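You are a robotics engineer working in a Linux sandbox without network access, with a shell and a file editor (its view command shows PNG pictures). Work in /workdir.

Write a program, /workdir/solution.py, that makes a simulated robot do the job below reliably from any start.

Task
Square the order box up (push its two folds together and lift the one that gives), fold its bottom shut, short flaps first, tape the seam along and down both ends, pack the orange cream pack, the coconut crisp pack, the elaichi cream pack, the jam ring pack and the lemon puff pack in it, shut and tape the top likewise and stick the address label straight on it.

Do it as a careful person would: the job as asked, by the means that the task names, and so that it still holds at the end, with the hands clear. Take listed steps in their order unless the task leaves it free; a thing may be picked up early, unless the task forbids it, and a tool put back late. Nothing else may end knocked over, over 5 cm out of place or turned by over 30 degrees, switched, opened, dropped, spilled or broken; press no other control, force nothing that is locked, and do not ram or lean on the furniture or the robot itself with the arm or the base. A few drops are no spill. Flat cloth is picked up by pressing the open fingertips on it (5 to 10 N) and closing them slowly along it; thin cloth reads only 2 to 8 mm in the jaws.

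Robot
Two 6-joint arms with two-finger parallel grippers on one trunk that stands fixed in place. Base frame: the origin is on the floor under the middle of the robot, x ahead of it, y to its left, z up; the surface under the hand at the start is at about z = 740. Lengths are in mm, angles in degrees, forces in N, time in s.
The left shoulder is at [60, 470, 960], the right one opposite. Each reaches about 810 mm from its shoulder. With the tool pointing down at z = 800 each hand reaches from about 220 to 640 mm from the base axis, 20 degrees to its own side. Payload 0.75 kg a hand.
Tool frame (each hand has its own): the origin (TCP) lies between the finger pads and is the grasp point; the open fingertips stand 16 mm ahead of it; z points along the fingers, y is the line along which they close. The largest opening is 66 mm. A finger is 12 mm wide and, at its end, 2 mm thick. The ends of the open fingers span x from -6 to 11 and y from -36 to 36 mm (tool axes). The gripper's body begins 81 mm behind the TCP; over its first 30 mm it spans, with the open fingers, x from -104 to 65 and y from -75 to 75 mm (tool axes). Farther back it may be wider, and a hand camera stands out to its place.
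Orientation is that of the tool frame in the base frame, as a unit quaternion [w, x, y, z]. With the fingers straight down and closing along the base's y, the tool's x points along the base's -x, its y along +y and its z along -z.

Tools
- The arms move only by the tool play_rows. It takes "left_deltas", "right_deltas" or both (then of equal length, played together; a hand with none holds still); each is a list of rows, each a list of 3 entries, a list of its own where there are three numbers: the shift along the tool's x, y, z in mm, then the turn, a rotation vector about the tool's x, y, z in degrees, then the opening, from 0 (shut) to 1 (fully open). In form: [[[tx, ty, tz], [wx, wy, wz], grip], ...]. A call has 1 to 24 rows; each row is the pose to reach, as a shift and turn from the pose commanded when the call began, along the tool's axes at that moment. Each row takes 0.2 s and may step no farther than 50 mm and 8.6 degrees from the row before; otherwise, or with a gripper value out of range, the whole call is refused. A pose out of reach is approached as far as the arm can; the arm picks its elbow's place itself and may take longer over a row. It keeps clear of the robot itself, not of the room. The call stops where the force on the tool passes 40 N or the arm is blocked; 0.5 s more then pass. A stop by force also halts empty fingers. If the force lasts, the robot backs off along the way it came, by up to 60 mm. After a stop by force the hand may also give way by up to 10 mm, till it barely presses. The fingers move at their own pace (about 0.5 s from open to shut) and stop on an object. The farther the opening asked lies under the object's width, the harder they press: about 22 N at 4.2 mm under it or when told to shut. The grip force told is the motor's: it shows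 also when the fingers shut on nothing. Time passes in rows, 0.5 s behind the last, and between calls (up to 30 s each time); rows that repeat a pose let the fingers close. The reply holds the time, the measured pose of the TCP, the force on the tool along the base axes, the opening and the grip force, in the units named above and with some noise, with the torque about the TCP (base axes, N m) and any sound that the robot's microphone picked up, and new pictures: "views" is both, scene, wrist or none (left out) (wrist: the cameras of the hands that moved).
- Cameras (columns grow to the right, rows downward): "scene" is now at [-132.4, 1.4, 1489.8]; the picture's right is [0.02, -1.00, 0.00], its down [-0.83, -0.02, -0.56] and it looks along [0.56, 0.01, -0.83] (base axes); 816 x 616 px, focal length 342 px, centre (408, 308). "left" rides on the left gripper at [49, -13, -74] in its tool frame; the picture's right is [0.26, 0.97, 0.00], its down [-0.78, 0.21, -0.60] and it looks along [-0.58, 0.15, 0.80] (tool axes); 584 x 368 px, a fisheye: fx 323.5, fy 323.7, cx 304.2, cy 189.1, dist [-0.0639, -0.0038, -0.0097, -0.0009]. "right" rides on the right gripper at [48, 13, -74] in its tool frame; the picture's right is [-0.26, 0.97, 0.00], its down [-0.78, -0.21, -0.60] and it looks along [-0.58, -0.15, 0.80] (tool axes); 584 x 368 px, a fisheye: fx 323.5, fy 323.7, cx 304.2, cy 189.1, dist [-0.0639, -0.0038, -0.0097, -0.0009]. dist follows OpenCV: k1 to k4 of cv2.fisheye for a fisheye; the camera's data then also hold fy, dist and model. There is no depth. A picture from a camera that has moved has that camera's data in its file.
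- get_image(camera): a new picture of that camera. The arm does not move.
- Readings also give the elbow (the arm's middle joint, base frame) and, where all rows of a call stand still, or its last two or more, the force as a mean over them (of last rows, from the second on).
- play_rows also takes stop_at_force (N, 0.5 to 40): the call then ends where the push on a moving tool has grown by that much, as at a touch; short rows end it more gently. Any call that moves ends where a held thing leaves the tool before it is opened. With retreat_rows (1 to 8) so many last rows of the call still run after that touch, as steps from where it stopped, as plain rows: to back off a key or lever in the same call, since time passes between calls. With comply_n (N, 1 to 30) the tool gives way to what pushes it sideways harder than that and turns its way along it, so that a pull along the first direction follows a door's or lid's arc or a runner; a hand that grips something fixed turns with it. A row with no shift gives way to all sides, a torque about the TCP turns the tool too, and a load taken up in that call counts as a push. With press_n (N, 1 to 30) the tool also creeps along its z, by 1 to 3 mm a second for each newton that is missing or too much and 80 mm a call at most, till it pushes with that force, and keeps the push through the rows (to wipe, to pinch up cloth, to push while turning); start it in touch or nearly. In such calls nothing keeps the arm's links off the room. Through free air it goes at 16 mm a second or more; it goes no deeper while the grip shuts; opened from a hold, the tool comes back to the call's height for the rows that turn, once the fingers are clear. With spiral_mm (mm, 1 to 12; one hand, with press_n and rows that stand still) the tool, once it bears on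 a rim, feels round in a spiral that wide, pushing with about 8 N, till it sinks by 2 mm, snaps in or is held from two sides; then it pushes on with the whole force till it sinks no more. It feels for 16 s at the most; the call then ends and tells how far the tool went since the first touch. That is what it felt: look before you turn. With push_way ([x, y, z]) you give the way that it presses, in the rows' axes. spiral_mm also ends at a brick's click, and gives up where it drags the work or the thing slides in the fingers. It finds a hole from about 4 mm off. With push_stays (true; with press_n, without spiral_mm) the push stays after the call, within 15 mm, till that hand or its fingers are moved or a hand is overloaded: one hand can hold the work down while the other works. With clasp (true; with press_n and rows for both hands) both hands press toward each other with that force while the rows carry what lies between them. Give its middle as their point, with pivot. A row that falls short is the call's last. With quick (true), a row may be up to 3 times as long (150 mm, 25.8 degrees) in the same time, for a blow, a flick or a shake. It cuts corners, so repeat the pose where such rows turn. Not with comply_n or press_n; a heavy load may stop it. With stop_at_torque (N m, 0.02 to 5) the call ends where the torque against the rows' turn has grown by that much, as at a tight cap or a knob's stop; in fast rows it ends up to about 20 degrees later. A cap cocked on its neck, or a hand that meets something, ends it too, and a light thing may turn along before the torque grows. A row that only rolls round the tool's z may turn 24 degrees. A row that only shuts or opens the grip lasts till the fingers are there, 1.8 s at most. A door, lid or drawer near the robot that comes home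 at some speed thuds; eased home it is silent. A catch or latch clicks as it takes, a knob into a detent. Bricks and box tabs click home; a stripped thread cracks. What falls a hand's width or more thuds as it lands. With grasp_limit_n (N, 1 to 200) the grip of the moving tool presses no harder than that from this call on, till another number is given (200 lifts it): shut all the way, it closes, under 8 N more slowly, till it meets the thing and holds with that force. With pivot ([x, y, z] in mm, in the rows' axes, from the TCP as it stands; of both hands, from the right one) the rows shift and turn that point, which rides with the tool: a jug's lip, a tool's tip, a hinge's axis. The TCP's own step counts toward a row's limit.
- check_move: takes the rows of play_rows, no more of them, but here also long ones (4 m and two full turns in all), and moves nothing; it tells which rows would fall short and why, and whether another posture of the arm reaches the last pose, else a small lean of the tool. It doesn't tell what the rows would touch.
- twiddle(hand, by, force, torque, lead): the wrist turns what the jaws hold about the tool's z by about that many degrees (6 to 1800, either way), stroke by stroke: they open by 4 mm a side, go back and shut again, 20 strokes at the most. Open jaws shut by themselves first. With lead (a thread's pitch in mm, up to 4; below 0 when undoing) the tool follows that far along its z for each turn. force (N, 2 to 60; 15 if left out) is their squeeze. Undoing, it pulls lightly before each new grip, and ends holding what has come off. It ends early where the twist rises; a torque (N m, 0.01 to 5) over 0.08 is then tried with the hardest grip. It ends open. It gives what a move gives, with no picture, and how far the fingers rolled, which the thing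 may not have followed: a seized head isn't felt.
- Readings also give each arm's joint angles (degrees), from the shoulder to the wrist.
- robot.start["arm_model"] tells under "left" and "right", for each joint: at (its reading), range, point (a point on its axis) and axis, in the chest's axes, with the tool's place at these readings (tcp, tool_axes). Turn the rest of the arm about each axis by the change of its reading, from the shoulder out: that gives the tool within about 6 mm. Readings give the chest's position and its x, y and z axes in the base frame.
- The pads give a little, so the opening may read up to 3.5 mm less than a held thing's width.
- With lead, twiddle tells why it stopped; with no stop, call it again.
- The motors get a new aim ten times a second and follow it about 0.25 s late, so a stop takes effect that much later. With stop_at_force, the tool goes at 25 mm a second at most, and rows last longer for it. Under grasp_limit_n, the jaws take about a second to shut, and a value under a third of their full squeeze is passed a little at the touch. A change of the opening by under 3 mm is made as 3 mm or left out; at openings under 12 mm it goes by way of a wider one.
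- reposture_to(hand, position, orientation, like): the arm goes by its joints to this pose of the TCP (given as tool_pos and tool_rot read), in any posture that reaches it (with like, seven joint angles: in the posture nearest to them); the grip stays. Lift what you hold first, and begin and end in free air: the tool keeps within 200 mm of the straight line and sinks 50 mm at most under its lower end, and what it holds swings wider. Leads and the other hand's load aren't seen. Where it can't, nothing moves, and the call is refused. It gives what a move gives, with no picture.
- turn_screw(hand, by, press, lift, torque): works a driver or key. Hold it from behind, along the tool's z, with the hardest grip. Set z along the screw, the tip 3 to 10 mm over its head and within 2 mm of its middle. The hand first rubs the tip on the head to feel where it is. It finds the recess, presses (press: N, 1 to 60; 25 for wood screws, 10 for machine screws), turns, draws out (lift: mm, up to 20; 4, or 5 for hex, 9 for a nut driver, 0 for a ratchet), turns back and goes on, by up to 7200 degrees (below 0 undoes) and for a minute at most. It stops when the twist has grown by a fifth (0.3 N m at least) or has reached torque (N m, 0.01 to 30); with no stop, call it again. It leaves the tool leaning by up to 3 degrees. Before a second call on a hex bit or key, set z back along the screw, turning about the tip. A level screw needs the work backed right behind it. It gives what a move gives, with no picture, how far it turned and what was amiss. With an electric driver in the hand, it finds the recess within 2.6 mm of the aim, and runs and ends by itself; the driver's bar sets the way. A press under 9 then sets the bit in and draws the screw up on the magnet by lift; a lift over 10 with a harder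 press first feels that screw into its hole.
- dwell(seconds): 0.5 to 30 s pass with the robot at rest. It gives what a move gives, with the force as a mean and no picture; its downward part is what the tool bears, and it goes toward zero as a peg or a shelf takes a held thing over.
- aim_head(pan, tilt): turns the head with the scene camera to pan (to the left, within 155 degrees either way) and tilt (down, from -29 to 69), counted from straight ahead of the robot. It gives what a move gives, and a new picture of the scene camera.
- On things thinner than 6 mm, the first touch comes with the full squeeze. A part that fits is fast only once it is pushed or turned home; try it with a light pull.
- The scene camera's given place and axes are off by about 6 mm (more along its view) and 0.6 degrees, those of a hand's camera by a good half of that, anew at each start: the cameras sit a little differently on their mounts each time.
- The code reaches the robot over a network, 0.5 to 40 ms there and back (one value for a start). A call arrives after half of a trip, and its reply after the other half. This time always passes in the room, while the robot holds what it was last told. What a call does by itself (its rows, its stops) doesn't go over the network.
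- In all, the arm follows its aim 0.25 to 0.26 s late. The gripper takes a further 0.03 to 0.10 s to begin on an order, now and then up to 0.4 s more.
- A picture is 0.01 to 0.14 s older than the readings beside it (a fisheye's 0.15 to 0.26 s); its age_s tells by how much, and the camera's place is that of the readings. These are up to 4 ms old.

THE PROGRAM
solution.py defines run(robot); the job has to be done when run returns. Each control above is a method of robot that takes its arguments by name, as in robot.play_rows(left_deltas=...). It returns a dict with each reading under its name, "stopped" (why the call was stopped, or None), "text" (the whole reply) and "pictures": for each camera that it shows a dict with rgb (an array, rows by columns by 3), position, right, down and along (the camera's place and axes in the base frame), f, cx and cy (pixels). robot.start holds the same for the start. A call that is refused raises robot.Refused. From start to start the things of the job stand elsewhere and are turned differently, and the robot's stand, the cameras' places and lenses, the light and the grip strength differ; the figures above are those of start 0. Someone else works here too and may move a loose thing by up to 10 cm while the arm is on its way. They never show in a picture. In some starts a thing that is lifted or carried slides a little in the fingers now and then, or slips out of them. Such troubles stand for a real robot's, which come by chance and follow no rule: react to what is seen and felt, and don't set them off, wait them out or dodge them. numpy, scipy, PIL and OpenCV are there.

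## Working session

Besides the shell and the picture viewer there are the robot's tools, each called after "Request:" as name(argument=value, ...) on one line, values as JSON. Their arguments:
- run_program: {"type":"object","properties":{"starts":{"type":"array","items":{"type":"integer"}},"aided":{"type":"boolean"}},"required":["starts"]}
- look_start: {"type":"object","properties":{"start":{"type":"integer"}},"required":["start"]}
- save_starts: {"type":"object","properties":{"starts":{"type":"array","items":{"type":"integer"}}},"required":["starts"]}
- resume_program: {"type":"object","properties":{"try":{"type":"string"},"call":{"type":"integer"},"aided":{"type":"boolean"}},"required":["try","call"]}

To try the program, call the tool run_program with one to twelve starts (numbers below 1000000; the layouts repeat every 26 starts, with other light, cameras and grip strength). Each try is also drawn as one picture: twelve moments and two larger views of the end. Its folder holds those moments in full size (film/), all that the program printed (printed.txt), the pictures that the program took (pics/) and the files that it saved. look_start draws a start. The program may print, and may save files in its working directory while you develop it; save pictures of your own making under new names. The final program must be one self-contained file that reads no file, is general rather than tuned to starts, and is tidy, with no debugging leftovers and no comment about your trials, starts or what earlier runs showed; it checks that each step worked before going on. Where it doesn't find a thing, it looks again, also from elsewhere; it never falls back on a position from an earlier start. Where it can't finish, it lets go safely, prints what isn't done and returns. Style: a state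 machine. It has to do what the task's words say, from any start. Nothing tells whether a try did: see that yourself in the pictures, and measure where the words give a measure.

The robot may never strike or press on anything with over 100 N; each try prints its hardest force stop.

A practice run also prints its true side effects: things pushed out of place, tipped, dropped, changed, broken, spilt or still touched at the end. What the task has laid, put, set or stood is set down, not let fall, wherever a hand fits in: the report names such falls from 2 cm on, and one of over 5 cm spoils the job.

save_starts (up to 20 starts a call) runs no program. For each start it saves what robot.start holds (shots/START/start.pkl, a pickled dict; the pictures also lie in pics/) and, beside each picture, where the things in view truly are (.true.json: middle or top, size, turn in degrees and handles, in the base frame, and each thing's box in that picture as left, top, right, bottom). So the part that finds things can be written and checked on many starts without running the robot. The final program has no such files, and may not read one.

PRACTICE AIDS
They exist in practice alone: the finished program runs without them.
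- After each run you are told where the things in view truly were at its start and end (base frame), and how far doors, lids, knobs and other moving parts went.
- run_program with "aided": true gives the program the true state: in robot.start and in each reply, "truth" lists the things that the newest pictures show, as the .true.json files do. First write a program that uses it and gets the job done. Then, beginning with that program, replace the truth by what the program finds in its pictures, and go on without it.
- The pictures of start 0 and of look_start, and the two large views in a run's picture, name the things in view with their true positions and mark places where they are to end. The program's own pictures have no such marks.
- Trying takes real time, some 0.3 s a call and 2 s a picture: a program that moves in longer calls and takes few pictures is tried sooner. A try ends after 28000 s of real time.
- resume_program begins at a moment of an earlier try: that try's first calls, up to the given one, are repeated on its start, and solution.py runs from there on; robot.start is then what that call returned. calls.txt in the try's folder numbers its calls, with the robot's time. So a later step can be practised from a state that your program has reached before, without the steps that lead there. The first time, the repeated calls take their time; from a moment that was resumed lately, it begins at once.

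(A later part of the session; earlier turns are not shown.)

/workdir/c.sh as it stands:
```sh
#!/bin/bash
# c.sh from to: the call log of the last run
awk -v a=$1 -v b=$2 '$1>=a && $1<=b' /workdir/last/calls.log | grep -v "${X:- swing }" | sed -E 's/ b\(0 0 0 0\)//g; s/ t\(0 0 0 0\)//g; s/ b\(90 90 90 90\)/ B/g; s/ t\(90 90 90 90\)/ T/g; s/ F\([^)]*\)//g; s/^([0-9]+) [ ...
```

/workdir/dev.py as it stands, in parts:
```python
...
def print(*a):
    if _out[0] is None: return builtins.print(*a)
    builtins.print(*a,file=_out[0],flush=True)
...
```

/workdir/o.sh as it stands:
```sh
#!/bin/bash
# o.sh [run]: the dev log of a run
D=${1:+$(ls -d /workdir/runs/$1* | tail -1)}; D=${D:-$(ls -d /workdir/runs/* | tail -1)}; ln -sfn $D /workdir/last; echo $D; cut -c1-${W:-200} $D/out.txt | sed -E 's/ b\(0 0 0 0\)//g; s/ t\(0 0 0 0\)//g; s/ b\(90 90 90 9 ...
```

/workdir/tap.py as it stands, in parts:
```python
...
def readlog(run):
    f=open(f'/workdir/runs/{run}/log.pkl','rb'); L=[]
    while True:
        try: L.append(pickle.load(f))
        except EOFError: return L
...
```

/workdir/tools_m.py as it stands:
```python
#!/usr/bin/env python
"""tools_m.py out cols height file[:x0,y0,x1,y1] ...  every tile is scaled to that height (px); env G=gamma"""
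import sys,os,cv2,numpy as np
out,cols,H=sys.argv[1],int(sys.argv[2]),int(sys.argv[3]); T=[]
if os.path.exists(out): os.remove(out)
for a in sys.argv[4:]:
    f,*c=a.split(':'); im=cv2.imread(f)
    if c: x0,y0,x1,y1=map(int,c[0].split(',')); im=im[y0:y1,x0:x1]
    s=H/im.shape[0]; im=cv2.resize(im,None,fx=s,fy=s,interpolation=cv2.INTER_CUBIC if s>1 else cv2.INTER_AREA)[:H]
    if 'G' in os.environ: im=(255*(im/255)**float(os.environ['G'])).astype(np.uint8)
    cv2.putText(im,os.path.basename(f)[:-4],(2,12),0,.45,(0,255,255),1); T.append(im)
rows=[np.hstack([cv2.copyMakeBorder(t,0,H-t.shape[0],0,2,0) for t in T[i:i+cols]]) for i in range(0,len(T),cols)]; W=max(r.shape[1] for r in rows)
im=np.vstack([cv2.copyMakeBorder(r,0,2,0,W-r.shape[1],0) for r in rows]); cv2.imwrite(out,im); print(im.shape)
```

```bash
cd /workdir && W=190 N=400 ./o.sh 093_start5 | sed -n '/== .* tape_seam try0/,$p' | grep -vE "fit tape|find_gun|roll_tape \((-172|-146|-152|-124, -|166|172|148)" | cut -c1-175 | head -120
```

```text
== 271 tape_seam try0 t=491 real=638 [390.0 -113.1 yaw144.0 r180 s92 B t(0 0 -1 0)]
    273 see_box [389.4 -109.5 yaw144.0 r180 s90 B] c0.17 T[389.9 -113.2 yaw144.1 r180 s92 B t(0 0 -1 0)]
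    293 see_box [388.6 -110.3 yaw143.6 r180 s90 B] c0.16 T[388.9 -114.7 yaw143.9 r180 s92 B]
    293 gun_sag 15 T(37 -2 -1 -7)tw0
  !! at tape_seam:2062/turn_gun:1782/travel:643/swing:333
  !! 299 tape_seam: the right arm was stopped on its way
== 299 tape_seam try1 t=523 real=665 [388.8 -114.7 yaw143.9 r180 s92 B t(0 0 -2 0)]
    304 see_box [388.6 -110.3 yaw143.8 r180 s90 B] c0.16 T[389.2 -114.8 yaw144.1 r180 s92 b(89 90 89 90) t(3 0 -2 0)]
    313 fallen gun (601 -373 769) h (659 -298 771) yaw-138 tilt0 T?
    pinch ('(-100 -18 2)', np.float64(-1.0), np.float64(-24.0), np.float64(0.0), '(13 55 59 16 46 -38)')
    344 fallen gun (451 -488 769) h (533 -441 771) yaw-161 tilt0 T?
    pinch ('(-125 -18 2)', np.float64(-1.0), np.float64(-12.0), np.float64(0.0), '(3 37 91 5 40 -19)')
  !! at tape_seam:2058/take_gun:1562/fetch_gun:1609/move_gun:1678/rehang_gun:1707/carry_pinched:1689/swing:333
  !! 354 tape_seam: the right arm was stopped on its way
== 357 tape_seam try2 t=594 real=736 [389.4 -115.1 yaw144.1 r180 s92 b(85 90 84 90) t(0 0 -1 0)]
    359 see_box [389.3 -110.5 yaw143.8 r180 s90 B] c0.15 T[389.4 -115.1 yaw144.1 r180 s92 b(85 90 83 90) t(0 0 -1 0)]
    368 fallen gun (473 -461 769) h (555 -413 771) yaw-160 tilt0 T?
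    pinch ('(-125 -18 2)', np.float64(-1.0), np.float64(-12.0), np.float64(0.0), '(6 41 84 4 44 -16)')
  !! at tape_seam:2058/take_gun:1562/fetch_gun:1609/move_gun:1678/rehang_gun:1707/carry_pinched:1689/swing:333
  !! 381 tape_seam: the right arm was stopped on its way
== 384 tape_seam try3 t=627 real=763 [390.0 -115.5 yaw144.0 r180 s92 b(82 90 80 90) t(0 0 -1 0)]
    386 see_box [389.5 -110.5 yaw144.1 r180 s90 B] c0.14 T[390.0 -115.6 yaw144.1 r180 s92 b(82 90 80 90) t(0 0 -1 0)]
    396 fallen gun (646 -311 769) h (737 -288 771) yaw-176 tilt0 T?
    pinch None
    427 fallen gun (509 -459 769) h (603 -455 771) yaw172 tilt0 T?
    pinch ('(-100 -18 2)', np.float64(-1.0), np.float64(-24.0), np.float64(0.0), '(3 40 90 -10 27 19)')
    481 see_box [389.3 -110.9 yaw144.1 r180 s90 B] c0.13 T[390.9 -115.7 yaw143.8 r180 s92 b(79 90 77 90)]
    481 gun_sag 11 T(35 -3 -1 -4)tw-0
REFUSED reposture_to it found no way there; nothing moved (-8 14 0 121 -75 13 46)
    492 see_gun_in_hand seat[34.8  0.   0.  -4. ] T(36 0 2 0)tw-0 (-172 -9 33) TR(-169 -12 32) box(391 -116 144)
    501 roll_tape (-116 34 -10) True rips 3  R(542 -217 1158) push(1 1 1) o22 TR(-137 -16 23) box(385 -115 144)
    503 see_roller seat[39.4  0.   0.  -4. ] T(41 3 2 1)tw4 (-125 -14 32) TR(-137 -18 24) box(385 -115 144)
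    507 roll_tape (-41 36 -10) False rips 0  R(536 -225 1179) push(0 0 1) o23 TR(-143 -6 43) box(380 -111 144)
    508 roll_tape (-116 34 -10) True rips 0  R(538 -213 1157) push(0 0 2) o23 TR(-137 -15 21) box(380 -111 144)
    510 see_roller seat[45.6  0.   0.  -4. ] T(45 5 2 3)tw4 (-120 -19 31) TR(-138 -17 21) box(380 -111 144)
    514 roll_tape (-33 36 -10) False rips 0  R(530 -226 1178) push(0 1 1) o22 TR(-143 2 41) box(378 -110 144)
  !! at tape_seam:2065
  !! 514 tape_seam: the tape has not caught on the flaps
== 514 tape_seam try4 t=788 real=878 [377.7 -110.5 yaw143.8 r180 s89 b(79 89 77 89)]
    537 see_box [382.2 -108.6 yaw143.5 r180 s90 B] c0.14 T[378.5 -110.2 yaw143.9 r180 s89 b(79 89 76 89)]
    556 see_box [382.2 -108.6 yaw143.5 r180 s90 B] c0.14 T[378.7 -110.1 yaw143.9 r180 s89 b(79 89 76 89)]
    556 gun_sag 9 T(35 -2 -1 -4)tw-0
    565 see_gun_in_hand seat[37.   0.   0.  -3.5] T(37 2 3 -2)tw-0 (-170 -17 32) TR(-174 -17 30) box(379 -110 144)
    574 roll_tape (-116 34 -10) True rips 2  R(536 -217 1156) push(0 1 2) o22 TR(-140 -11 20) box(378 -110 144)
    576 see_roller seat[43.6  0.   0.  -3.5] T(41 6 3 0)tw4 (-123 -19 30) TR(-140 -13 20) box(378 -110 144)
    580 roll_tape (-41 36 -10) False rips 0  R(533 -219 1189) push(-1 -1 1) o22 TR(-142 6 53) box(375 -111 142)
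    581 roll_tape (-116 34 -10) True rips 0  R(535 -213 1161) push(-2 -1 1) o22 TR(-140 -1 24) box(375 -111 142)
    583 see_roller seat[39.4  0.   0.  -3.5] T(41 6 3 0)tw3 (-124 9 35) TR(-138 2 25) box(375 -111 142)
    587 roll_tape (-33 36 -10) False rips 0  R(522 -230 1179) push(1 1 0) o23 TR(-142 -2 39) box(374 -111 142)
  !! at tape_seam:2065
  !! 587 tape_seam: the tape has not caught on the flaps
== 587 tape_seam try5 t=876 real=941 [373.8 -110.9 yaw142.0 r180 s90 b(78 89 76 89)]
    608 see_box [376.8 -109.8 yaw142.3 r180 s90 B] c0.14 T[373.9 -110.9 yaw142.0 r180 s90 b(78 89 76 89) t(0 0 1 0)]
    627 see_box [377.4 -108.9 yaw141.5 r180 s90 B] c0.14 T[374.3 -111.0 yaw141.9 r180 s90 b(78 89 76 89)]
    627 gun_sag 8 T(35 -2 -1 -3)tw-0
    636 see_gun_in_hand seat[36.5  0.   0.  -8.5] T(37 5 3 -3)tw-0 (-170 -20 32) TR(-173 -20 26) box(374 -111 142)
    645 roll_tape (-116 34 -10) True rips 3  R(526 -229 1156) push(-1 1 2) o22 TR(-138 -6 18) box(374 -111 142)
    647 see_roller seat[43.5  0.   0.  -8.5] T(41 9 3 -2)tw2 (-129 -19 30) TR(-138 -8 18) box(374 -111 142)
    651 roll_tape (-41 36 -10) False rips 0  R(524 -227 1194) push(1 1 -1) o22 TR(-140 13 57) box(368 -108 141)
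    652 roll_tape (-116 34 -10) True rips 0  R(521 -221 1165) push(-1 0 -1) o22 TR(-132 6 28) box(368 -108 141)
    654 see_roller seat[38.1  0.   0.  -8.5] T(41 9 3 -2)tw2 (-120 14 40) TR(-132 8 28) box(368 -108 141)
    662 roll_tape (-33 36 -10) True rips 4  R(449 -169 1169) push(1 1 -2) o22 TR(-34 4 35) box(368 -108 141)
    663 roll_tape (-50 36 -10) True rips 4  R(463 -178 1164) push(0 -1 0) o22 TR(-47 5 33) box(368 -108 141)
    672 roll_tape (-55 34 24) True rips 4  R(377 -109 1161) push(-2 -2 5) o22 TR(-55 7 21) box(368 -108 141)
    674 see_roller seat[35.9  0.   0.  -8.5] T(37 9 3 -3)tw-1 (-50 8 29) TR(-56 7 21) box(368 -108 141)
    686 roll_tape (126 36 50) True rips 6  R(172 51 1125) push(0 0 3) o22 TR(119 -2 30) box(368 -109 141)
    687 roll_tape (124 36 50) True rips 6  R(175 50 1123) push(1 1 3) o22 TR(117 0 26) box(368 -109 141)
    707 roll_tape (180 0 58) True rips 0 SNAP R(114 98 1069) push(1 0 3) o22 TR(215 5 -13) box(397 -132 141)
    727 roll_tape (180 0 58) True rips 1 SNAP R(115 98 1071) push(1 1 2) o22 TR(221 1 -14) box(402 -136 142)
    729 roll_tape (208 70 45) True rips 1 SNAP R(120 95 1173) push(0 -1 2) o22 TR(251 1 58) box(402 -136 142)
== 729 check_tape try0 t=1092 real=1076 [402.0 -135.9 yaw141.7 r180 s88 b(86 90 86 90)]
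    760 see_box [404.4 -133.0 yaw141.1 r180 s90 B] c0.17 T[399.5 -132.3 yaw142.1 r180 s90 b(86 90 90 90)]
  !! 769 Tape is missing: down last end
== 769 tape_seam try6 t=1145 real=1113 [399.9 -132.9 yaw141.4 r180 s88 b(86 90 90 90)]
    771 see_box [404.4 -133.2 yaw140.5 r180 s90 B] c0.17 T[399.9 -132.9 yaw141.4 r180 s88 b(86 90 90 90)]
  !! at tape_seam:2057/hold_seam:2011/approach:1464/reach:668/posture_for:662
  !! 772 tape_seam: the left arm has no posture for [ 336.  -76. 1018.]
== 776 tape_seam try7 t=1153 real=1118 [399.9 -132.9 yaw141.4 r180 s88 b(86 90 90 90)]
    778 see_box [404.7 -133.2 yaw140.7 r180 s90 B] c0.17 T[399.9 -132.9 yaw141.4 r180 s88 b(86 90 90 90)]
  !! at tape_seam:2057/hold_seam:2011/approach:1464/reach:668/posture_for:662
  !! 779 tape_seam: the left arm has no posture for [ 336.  -76. 1018.]
  !! 789 Not done: shut and tape its bottom, pack the orange cream pack, pack the coconut crisp pack, pack the elaichi cream pack, pack the jam ring pack, pack the lemon puff 
END 789 t=1167 real=1127
```

```bash
cd /workdir && ./c.sh 255 272 | cut -c1-200; ./c.sh 663 692 | cut -c1-170; python - <<'EOF'
import sys; sys.path.insert(0,'/workdir')
from tap import *
L=readlog('093_start5')
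for e in L:
    if e['n'] in (271,293,304,330,359,386,420,481,537,608,662): r=e['r']; print(e['n'],r.get('time'),r.get('left_tool_pos'),r.get('left_opening'),r.get('left_wrist_force'))
EOF
./tools_m.py tmp/m.png 3 420 runs/093_start5/p/273_scene.png:330,200,640,470 runs/093_start5/p/481_scene.png:330,200,640,470 runs/093_start5/p/674_scene.png:330,200,640,470
```

```text
256 approach:1463 R(255 -520 1097) lag(-2 0 -1) push(4 -1 1) o0   [373.4 -115.8 yaw136.8 r180 s88 b(0 88 0 89) t(0 0 2 0)]
261 approach:1465 look scene
262 start_long_flaps:1974 L(381 12 1017) lag(-3 -1 1) push(1 0 0) o48 | R(271 -189 1017) lag(-1 0 1) push(2 1 -1) o0   [373.3 -115.8 yaw136.8 r180 s88 b(0 88 0 89) t(-1 0 0 0)]
263 start_long_flaps:1975 L(364 -13 1018) lag(8 6 0) push(-4 -6 -2) o48 | R(300 -159 1013) lag(0 -1 0) push(4 5 -2) o0   [378.6 -116.1 yaw138.0 r180 s88 b(16 88 15 89)]
264 shut_flaps:1938 L(325 -49 956) lag(14 7 -2) push(-3 0 -5) o48 | R(346 -125 956) lag(-8 3 -2) push(3 1 -7) o0   [390.9 -111.8 yaw144.1 r180 s92 B]
266 shut_flaps:1940 L(326 -49 955) lag(14 7 -3) push(-3 0 -13) o48   [391.0 -111.8 yaw144.0 r180 s92 B]
267 lift_off:399 R(355 -184 1028) lag(0 0 0) push(0 -1 0) o0   [390.2 -112.7 yaw144.1 r180 s92 B]
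271 seek:1383 look scene
663 roll_tape:1803 R(463 -178 1164) lag(-2 1 0) push(0 -1 0) o22   TR(-47 5 33) box(368 -108 141)
664 lift_off:399 L(325 -55 998) lag(14 0 20) push(-5 3 -10) o48   TR(-49 4 32) box(368 -108 141)
665 tape_seam:2068 L(382 6 1018) lag(14 3 35) push(-2 -4 -20) o7   TR(-49 4 32) box(368 -108 141)
666 tape_seam:2069 L(381 9 961) lag(13 7 3) push(-4 -1 -20) o7   TR(-49 4 32) box(368 -108 141)
672 roll_tape:1803 R(377 -109 1161) lag(-5 2 -7) push(-2 -2 5) o22   TR(-55 7 21) box(368 -108 141)
674 see_roller:1747 look scene
675 roll_tape:1803 R(382 -116 1159) lag(-5 1 -5) push(-1 -1 4) o22   TR(-61 0 19) box(368 -108 141)
676 roll_tape:1803 R(383 -118 1156) lag(3 -1 7) push(0 0 -2) o22  {'heard': 'rip'} TR(-68 -2 17) box(368 -108 141)
677 roll_tape:1803 R(381 -117 1155) lag(2 2 10) push(1 1 -13) o22   TR(-69 -4 17) box(368 -108 141)
678 roll_tape:1803 R(344 -82 1149) lag(9 -4 2) push(-3 -2 -7) o22  {'heard': 'rip'} TR(-32 -4 16) box(368 -109 141)
679 roll_tape:1803 R(303 -49 1148) lag(5 -3 0) push(-1 0 -8) o22  {'heard': 'rip'} TR(16 -2 17) box(368 -109 141)
680 roll_tape:1803 R(232 7 1131) lag(3 -2 -2) push(-2 -1 -7) o22  {'heard': 'rip, rip'} TR(73 -3 17) box(368 -109 141)
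681 roll_tape:1803 R(228 9 1128) lag(2 -2 -1) push(1 0 -9) o22   TR(72 -2 16) box(368 -109 141)
682 roll_tape:1803 R(172 56 1109) lag(0 0 -4) push(-1 -1 -6) o22  {'heard': 'rip'} TR(117 -3 17) box(367 -108 141)
683 roll_tape:1803 R(168 57 1103) lag(0 0 -3) push(0 0 -8) o23   TR(117 -2 17) box(368 -109 141)
684 roll_tape:1803 R(168 56 1102) lag(-1 0 -2) push(1 0 -8) o23   TR(117 -2 16) box(368 -109 141)
685 roll_tape:1803 R(171 55 1107) lag(0 0 0) push(0 0 0) o22   TR(117 -4 17) box(368 -109 141)
686 roll_tape:1803 R(172 51 1125) lag(-7 1 -7) push(0 0 3) o22   TR(119 -2 30) box(368 -109 141)
687 roll_tape:1803 R(175 50 1123) lag(-6 -1 -9) push(1 1 3) o22   TR(117 0 26) box(368 -109 141)
688 roll_tape:1803 R(120 96 1095) lag(-2 2 -4) push(-1 -2 2) o22   TR(163 -4 26) box(368 -109 141)
689 roll_tape:1803 R(115 99 1053) lag(-1 1 -5) push(-1 -2 2) o22   TR(156 -3 2) box(368 -109 141)
690 roll_tape:1803 R(160 89 1049) lag(26 -15 2) push(-1 -3 2) o22   TR(138 -9 5) box(392 -128 142)
691 roll_tape:1803 R(132 84 1074) lag(-3 -3 -8) push(1 2 2) o22   TR(167 6 12) box(392 -128 142)
692 roll_tape:1803 R(115 98 1081) lag(-6 1 -8) push(0 0 3) o22   TR(198 4 10) box(392 -128 142)
271 None None None None
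293 None None None None
304 None None None None
330 560.7 [322.0, -50.5, 962.3] 48.0 [-0.2, 0.7, 4.1]
359 None None None None
386 None None None None
420 None None None None
481 None None None None
537 None None None None
608 None None None None
662 967.7 [321.6, -51.8, 971.4] 47.5 [-0.8, 0.0, -0.3]
(422, 1452, 3)
```

View /workdir/tmp/m.png

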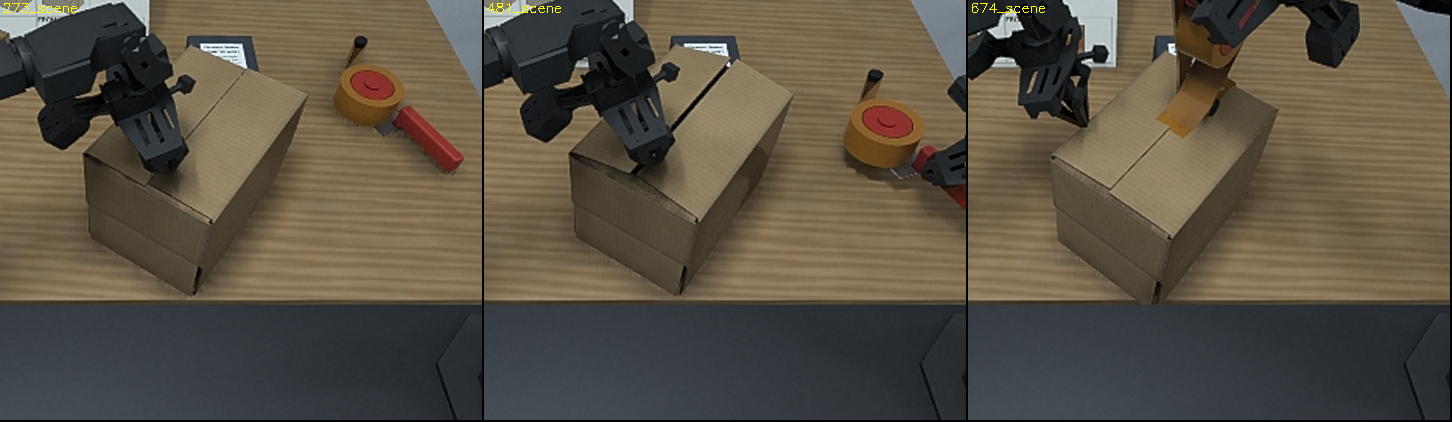

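```bash
cd /workdir && python - <<'EOF'
import sys; sys.path.insert(0,'/workdir')
from tap import *
L=readlog('093_start5')
for e in L:
    r=e['r']
    if 'left_tool_pos' in r and (e['n'] in (290,298,300,302,310,352,353,355,357,365,379,380,382,384,395,470) or r['stopped']): print(e['n'],e['name'],r['left_tool_pos'],r['left_wrist_force'],r['stopped'] or '')
EOF
W=190 N=400 ./o.sh 093_start11 | sed -n '/== .* pack try0/,$p' | grep -vE "see_box|see_pack" | cut -c1-150 | head -50
```

```text
290 reposture_to [321.4, -50.1, 956.6] [2.4, 2.2, 17.2] 
298 reposture_to [321.2, -50.2, 956.6] [2.2, 1.3, 15.9] 
299 reposture_to [321.4, -50.2, 956.9] [-0.2, 1.3, 5.9] stopped (right hand): the held thing left the tool; the commanded pose is now the measured one
300 reposture_to [321.5, -49.9, 957.4] [-0.9, 1.3, 5.2] 
302 reposture_to [321.5, -50.2, 958.3] [-1.1, 1.3, 4.6] 
310 reposture_to [321.8, -50.4, 959.7] [0.2, 0.0, 4.0] 
352 reposture_to [322.2, -50.4, 963.4] [-1.4, 1.1, 5.9] 
353 reposture_to [322.2, -50.4, 963.4] [-0.6, 1.0, 5.1] 
354 reposture_to [322.5, -50.5, 963.6] [-1.7, 2.0, 4.7] stopped (right hand): the held thing left the tool; the commanded pose is now the measured one
355 play_rows [322.5, -50.6, 963.9] [-1.0, 1.7, 4.0] 
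357 reposture_to [322.5, -50.8, 964.6] [-0.1, 1.5, 3.6] 
365 reposture_to [322.7, -51.1, 965.9] [-0.4, 1.0, 4.1] 
379 reposture_to [322.8, -50.9, 967.4] [0.9, -0.9, 4.1] 
380 reposture_to [322.8, -50.9, 967.4] [0.5, -0.7, 4.8] 
381 reposture_to [323.1, -51.0, 967.6] [-0.7, 1.4, 3.0] stopped (right hand): the held thing left the tool; the commanded pose is now the measured one
382 play_rows [323.1, -51.1, 967.9] [-0.4, 1.9, 3.3] 
384 reposture_to [323.2, -51.3, 968.6] [-1.0, 0.9, 3.4] 
395 dwell [323.4, -51.6, 970.4] [0.1, 1.2, 2.2] 
== 434 pack try0 t=717 real=797 [381.3 37.0 yaw90.7 r0 s90 B]
      444 fit orange (307 358 764) 94 share 0.65 off (4 1 0)
      447 fit orange (308 360 764) 94 share 0.40 off (2 -1 0)
    466 pack_in_box orange cream pack None T(391 -10 769) yaw1.0 tilt0
  !! at pack:2136
  !! 466 pack: the orange cream pack is not in the box
== 472 pack try1 t=765 real=827 [381.3 37.0 yaw90.7 r0 s90 B]
      481 fit orange (394 -7 789) 1 share 0.52 off (4 2 0)
    481 pack_in_box orange cream pack (394 -7 789) 1 T(391 -10 769) yaw1.0 tilt0
      489 fit orange (394 -2 789) 1 share 0.56 off (7 0 0)
      489 fit orange (393 -9 789) 2 share 0.54 off (6 1 0)
    489 closely orange cream pack (396 -9 771) 2 T(391 -10 769) yaw1.0 tilt0
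    510 pack_in_box orange cream pack None T(391 -10 769) yaw1.0 tilt0
  !! at pack:2136
  !! 510 pack: the orange cream pack is not in the box
== 516 pack try2 t=818 real=861 [381.3 37.0 yaw90.7 r0 s90 B]
      525 fit orange (394 -8 789) 2 share 0.53 off (5 2 0)
    525 pack_in_box orange cream pack (394 -8 789) 2 T(391 -10 769) yaw1.0 tilt0
      533 fit orange (393 -2 789) 1 share 0.58 off (6 1 0)
      533 fit orange (394 -10 789) 2 share 0.53 off (7 2 0)
    533 closely orange cream pack (396 -10 769) 2 T(391 -10 769) yaw1.0 tilt0
    554 pack_in_box orange cream pack None T(391 -11 769) yaw1.0 tilt0
  !! at pack:2136
  !! 554 pack: the orange cream pack is not in the box
== 560 pack try3 t=871 real=895 [381.3 37.0 yaw90.7 r0 s90 B]
      569 fit orange (395 -8 789) 1 share 0.53 off (5 1 0)
    569 pack_in_box orange cream pack (395 -8 789) 1 T(391 -11 769) yaw1.0 tilt0
      577 fit orange (394 -3 789) 0 share 0.58 off (6 0 0)
      577 fit orange (393 -10 789) 1 share 0.54 off (6 2 0)
    577 closely orange cream pack (396 -10 773) 1 T(391 -11 769) yaw1.0 tilt0
  !! at pack:2121/take_pack:2157
  !! 588 pack: the orange cream pack is not in the jaws
== 594 pack try4 t=911 real=916 [381.3 37.0 yaw90.7 r0 s90 B]
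      603 fit orange (396 -10 789) 2 share 0.54 off (7 2 0)
    603 pack_in_box orange cream pack (396 -10 789) 2 T(393 -13 769) yaw0.0 tilt0
      611 fit orange (394 -3 789) 0 share 0.58 off (5 2 0)
      611 fit orange (394 -12 789) 0 share 0.53 off (5 2 0)
    611 closely orange cream pack (397 -11 769) 0 T(393 -13 769) yaw0.0 tilt0
    632 pack_in_box orange cream pack None T(393 -10 769) yaw1.0 tilt0
  !! at pack:2136
  !! 632 pack: the orange cream pack is not in the box
== 638 pack try5 t=964 real=951 [381.3 37.0 yaw90.7 r0 s90 B]
      647 fit orange (396 -7 789) 1 share 0.54 off (3 2 0)
    647 pack_in_box orange cream pack (396 -7 789) 1 T(393 -10 769) yaw1.0 tilt0
      655 fit orange (396 -1 789) 1 share 0.58 off (7 1 0)
      655 fit orange (395 -8 789) 0 share 0.54 off (6 3 0)
    655 closely orange cream pack (398 -8 772) 0 T(393 -10 769) yaw1.0 tilt0
  !! at pack:2121/take_pack:2157
  !! 666 pack: the orange cream pack is not in the jaws
== 672 pack try6 t=1003 real=973 [381.3 37.0 yaw90.7 r0 s90 B]
```

```bash
cd /workdir && ./c.sh 456 466 | cut -c1-120;  ./c.sh 495 508 | cut -c1-120; ./c.sh 583 589 | cut -c1-120; ./c.sh 661 667 | cut -c1-120; for s in 0 2 4 10 11 12; do grep -B2 "take_pack:2158\|take_pack:2156" runs/093_start$s/calls.log | grep -E "take_pack:21(4|5)[0-9] " | awk '{print $1,$2,$3,$4,$5,$6,$7,$8,$9,$10,$11,$15}' | sed -E 's/pack:[0-9]+\///' | head -8; done | head -40
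```

```text
459 approach:1465 look scene
460 pack:2127 L(391 -10 845) lag(1 0 1) push(0 0 0) o46   [382.2 34.9 yaw91.3 r0 s92 B t(0 0 1 0)]
461 pack:2128 L(391 -8 793) lag(1 2 -1) push(0 0 0) o46   [382.2 34.9 yaw91.3 r0 s92 B t(0 0 1 0)]
462 pack:2132 L(390 -8 792) lag(0 2 -2) push(0 0 1) o52   [382.2 34.9 yaw91.3 r0 s92 B t(0 0 1 0)]
463 pack:2133 L(390 -11 845) lag(0 -2 1) push(-1 2 0) o52   [382.2 34.9 yaw91.3 r0 s92 B t(0 0 1 0)]
464 pack:2134 L(389 29 1009) lag(-1 -1 1) push(-1 1 0) o52   [382.1 34.9 yaw91.3 r0 s92 B t(0 0 1 0)]
466 pack:2135 look left
495 come_to_pack_in_box:2202 L(390 -9 797) lag(0 1 0) push(0 0 1) o57   [382.1 34.9 yaw91.3 r0 s92 B t(0 0 1 0)]
496 take_pack:2153 L(390 -9 797) lag(0 1 0) push(0 0 1) o46   [382.1 34.9 yaw91.3 r0 s92 B t(0 0 1 0)]
497 take_pack:2160 L(388 -10 847) lag(-2 0 -1) push(1 -1 0) o46   [382.1 34.9 yaw91.3 r0 s92 B t(0 0 1 0)]
498 take_pack:2161 L(389 30 1008) lag(0 -1 0) push(-1 1 1) o46   [382.0 34.9 yaw91.3 r0 s92 B t(0 0 1 0)]
500 seek:1383 look scene
503 approach:1465 look scene
504 pack:2127 L(391 -10 845) lag(0 0 1) push(0 0 0) o46   [382.1 34.9 yaw91.3 r0 s92 B t(0 0 1 0)]
505 pack:2128 L(390 -9 797) lag(0 1 3) push(2 -4 -3) o46   [382.1 34.9 yaw91.3 r0 s92 B t(0 0 1 0)]
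506 pack:2132 L(390 -7 792) lag(-1 3 -2) push(1 -2 1) o53   [382.2 34.9 yaw91.3 r0 s92 B]
507 pack:2133 L(390 -11 844) lag(-1 -2 0) push(0 1 1) o53   [382.1 34.9 yaw91.3 r0 s92 B t(0 0 1 0)]
508 pack:2134 L(389 30 1009) lag(-1 -1 1) push(0 0 0) o53   [382.0 34.9 yaw91.3 r0 s92 B t(0 0 1 0)]
583 come_to_pack_in_box:2202 L(390 -9 799) lag(0 1 -1) push(1 -1 0) o57   [382.1 34.9 yaw91.3 r0 s92 B t(0 0 1 0)]
586 take_pack:2153 L(392 -11 802) lag(3 -1 4) push(-2 2 -1) o35   [382.1 34.9 yaw91.3 r0 s92 B t(0 0 1 0)]
586 take_pack:2153 L(392 -11 802) lag(3 -1 4) push(-2 2 -1) o35   [382.1 34.9 yaw91.3 r0 s92 B t(0 0 1 0)]
587 take_pack:2155 L(390 -9 798) lag(0 0 -1) push(0 1 1) o57   [382.1 34.9 yaw91.3 r0 s92 B t(0 0 1 0)]
588 take_pack:2156 L(389 30 1008) lag(0 -1 0) push(0 0 0) o57   [382.0 34.9 yaw91.3 r0 s92 B t(0 0 1 0)]
589 withdraw:1358 L(389 30 1011) lag(0 0 3) push(0 -1 -1) o66   [382.0 34.9 yaw91.3 r0 s92 B t(0 0 1 0)]
661 come_to_pack_in_box:2202 L(390 -7 799) lag(0 1 0) push(0 0 0) o57   [382.1 34.9 yaw91.3 r0 s92 B t(0 0 1 0)]
664 take_pack:2153 L(391 -8 802) lag(2 0 4) push(1 -1 -2) o37   [382.1 34.9 yaw91.3 r0 s92 B t(0 0 1 0)]
664 take_pack:2153 L(391 -8 802) lag(2 0 4) push(1 -1 -2) o37   [382.1 34.9 yaw91.3 r0 s92 B t(0 0 1 0)]
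665 take_pack:2155 L(391 -7 798) lag(1 1 0) push(0 0 1) o57   [382.1 34.9 yaw91.3 r0 s92 B t(0 0 1 0)]
666 take_pack:2156 L(389 30 1008) lag(0 0 0) push(-1 1 1) o57   [382.0 34.9 yaw91.3 r0 s92 B t(0 0 1 0)]
667 withdraw:1358 L(389 31 1011) lag(0 0 3) push(1 -1 -1) o66   [382.0 34.9 yaw91.3 r0 s92 B t(0 0 1 0)]
773 take_pack:2153 L(393 -13 806) lag(3 -1 5) push(0 0 -3) o34
774 take_pack:2155 L(390 -12 801) lag(0 0 0) push(0 1 1) o58
775 take_pack:2156 L(388 30 1008) lag(-1 1 0) push(1 -1 1) o58
538 take_pack:2153 L(394 -6 803) lag(3 1 4) push(0 0 -2) o36
539 take_pack:2155 L(393 -6 803) lag(3 0 4) push(0 0 -2) o58
540 take_pack:2156 L(388 31 1009) lag(-1 0 1) push(0 0 0) o58
572 take_pack:2153 L(392 -4 802) lag(2 0 4) push(0 0 -2) o37
573 take_pack:2155 L(393 -5 806) lag(3 -1 7) push(1 -1 -5) o58
574 take_pack:2156 L(387 29 1008) lag(-3 -2 0) push(0 1 0) o58
650 take_pack:2153 L(393 -9 802) lag(3 0 4) push(-1 0 -2) o38
651 take_pack:2155 L(395 -9 805) lag(4 -1 7) push(-1 0 -3) o58
771 take_pack:2153 L(393 -8 804) lag(2 -1 4) push(0 0 -3) o37
772 take_pack:2155 L(391 -7 797) lag(-1 0 -3) push(-1 2 3) o58
773 take_pack:2156 L(389 32 1009) lag(-3 0 1) push(2 -2 -1) o58
580 take_pack:2153 L(390 -11 804) lag(2 0 3) push(0 0 -1) o38
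581 take_pack:2155 L(390 -12 804) lag(2 -1 3) push(0 1 -2) o57
582 take_pack:2156 L(387 30 1009) lag(-2 0 1) push(1 0 0) o57
658 take_pack:2153 L(391 -13 805) lag(2 -2 4) push(-1 1 -2) o37
659 take_pack:2155 L(390 -13 805) lag(2 -2 4) push(-1 2 -2) o58
660 take_pack:2156 L(387 30 1009) lag(-1 -1 1) push(0 0 -1) o58
734 take_pack:2153 L(391 -11 804) lag(2 0 4) push(0 0 -2) o38
735 take_pack:2155 L(392 -11 805) lag(3 -1 5) push(-1 1 -2) o57
586 take_pack:2153 L(392 -11 802) lag(3 -1 4) push(-2 2 -1) o35
587 take_pack:2155 L(390 -9 798) lag(0 0 -1) push(0 1 1) o57
588 take_pack:2156 L(389 30 1008) lag(0 -1 0) push(0 0 0) o57
664 take_pack:2153 L(391 -8 802) lag(2 0 4) push(1 -1 -2) o37
665 take_pack:2155 L(391 -7 798) lag(1 1 0) push(0 0 1) o57
666 take_pack:2156 L(389 30 1008) lag(0 0 0) push(-1 1 1) o57
696 take_pack:2153 L(391 -7 801) lag(2 1 3) push(1 -2 -2) o38
697 take_pack:2155 L(390 -6 798) lag(0 2 -1) push(1 -1 0) o58
746 take_pack:2153 L(392 -14 804) lag(3 0 6) push(0 -1 -3) o37
747 take_pack:2155 L(392 -14 805) lag(4 0 6) push(1 -1 -4) o58
748 take_pack:2156 L(386 28 1007) lag(-2 0 -1) push(1 -1 1) o58
824 take_pack:2153 L(392 -13 805) lag(3 0 7) push(2 -3 -6) o35
825 take_pack:2155 L(392 -13 805) lag(3 0 7) push(2 -3 -6) o57
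826 take_pack:2156 L(389 28 1008) lag(0 0 0) push(-1 1 0) o57
890 take_pack:2153 L(392 -13 804) lag(3 -1 5) push(-1 1 -2) o37
891 take_pack:2155 L(393 -13 805) lag(4 -1 5) push(-1 1 -2) o58
```

```bash
cd /workdir && for r in 082_start3 082_start7 085_start1; do grep -E "label|return_gun" runs/$r/out.txt | cut -c1-100; grep -E "label.* look" runs/$r/calls.log | cut -c1-100;  grep -E "return_gun.* look" runs/$r/calls.log | head -1; done
```

```text
== 849 take_label try0 t=1276 real=949 
== 881 stick_label try0 t=1325 real=978 [399.7 52.5 yaw93.5 r0 s92 b(90 90 90 90) t(90 90 90 90)]
== 911 return_gun try0 t=1382 real=1021 
  !! 941 The box is packed, taped and labelled.
851 take_label:1842/see_box:1312/seek:1285 look scene
865 take_label:1843/place_box:1362/see_box:1312/seek:1285 look scene
871 take_label:1845/seek:1285 look scene
883 stick_label:1861/see_box:1312/seek:1285 look scene
891 stick_label:1872/approach:1342 look scene
913 return_gun:1891/take_gun:1436/see_gun:1320/seek:1285 look scene
== 891 take_label try0 t=1328 real=1000 [379.7 -122.8 yaw144.5 r0 s91 b(90 90 90 90) t(90 90 90 90)]
== 923 stick_label try0 t=1377 real=1030 [398.2 51.6 yaw92.7 r0 s92 b(90 90 90 90) t(90 90 90 90)]
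== 953 return_gun try0 t=1434 real=1075 
  !! 984 The box is packed, taped and labelled.
893 take_label:1842/see_box:1312/seek:1285 look scene
907 take_label:1843/place_box:1362/see_box:1312/seek:1285 look scene
913 take_label:1845/seek:1285 look scene
925 stick_label:1861/see_box:1312/seek:1285 look scene
933 stick_label:1872/approach:1342 look scene
955 return_gun:1891/take_gun:1436/see_gun:1320/seek:1285 look scene
== 1026 take_label try0 t=1518 real=1169 
== 1058 stick_label try0 t=1568 real=1199 [399.8 48.9 yaw93.8 r0 s92 b(90 90 90 90) t(90 90 90 90)]
== 1088 return_gun try0 t=1625 real=1245 
  !! 1124 The box is packed, taped and labelled.
1028 take_label:1888/see_box:1323/seek:1296 look scene
1042 take_label:1889/place_box:1373/see_box:1323/seek:1296 look scene
1048 take_label:1891/seek:1296 look scene
1060 stick_label:1907/see_box:1323/seek:1296 look scene
1068 stick_label:1918/approach:1353 look scene
1090 return_gun:1937/take_gun:1445/see_gun:1331/seek:1296 look scene
```

```bash
cd /workdir && ./tools_m.py tmp/m.png 3 380 runs/082_start3/p/{871,883,913}_scene.png:260,110,640,440 runs/085_start1/p/{1048,1060,1090}_scene.png:260,110,640,440
```

```text
(764, 1320, 3)
```

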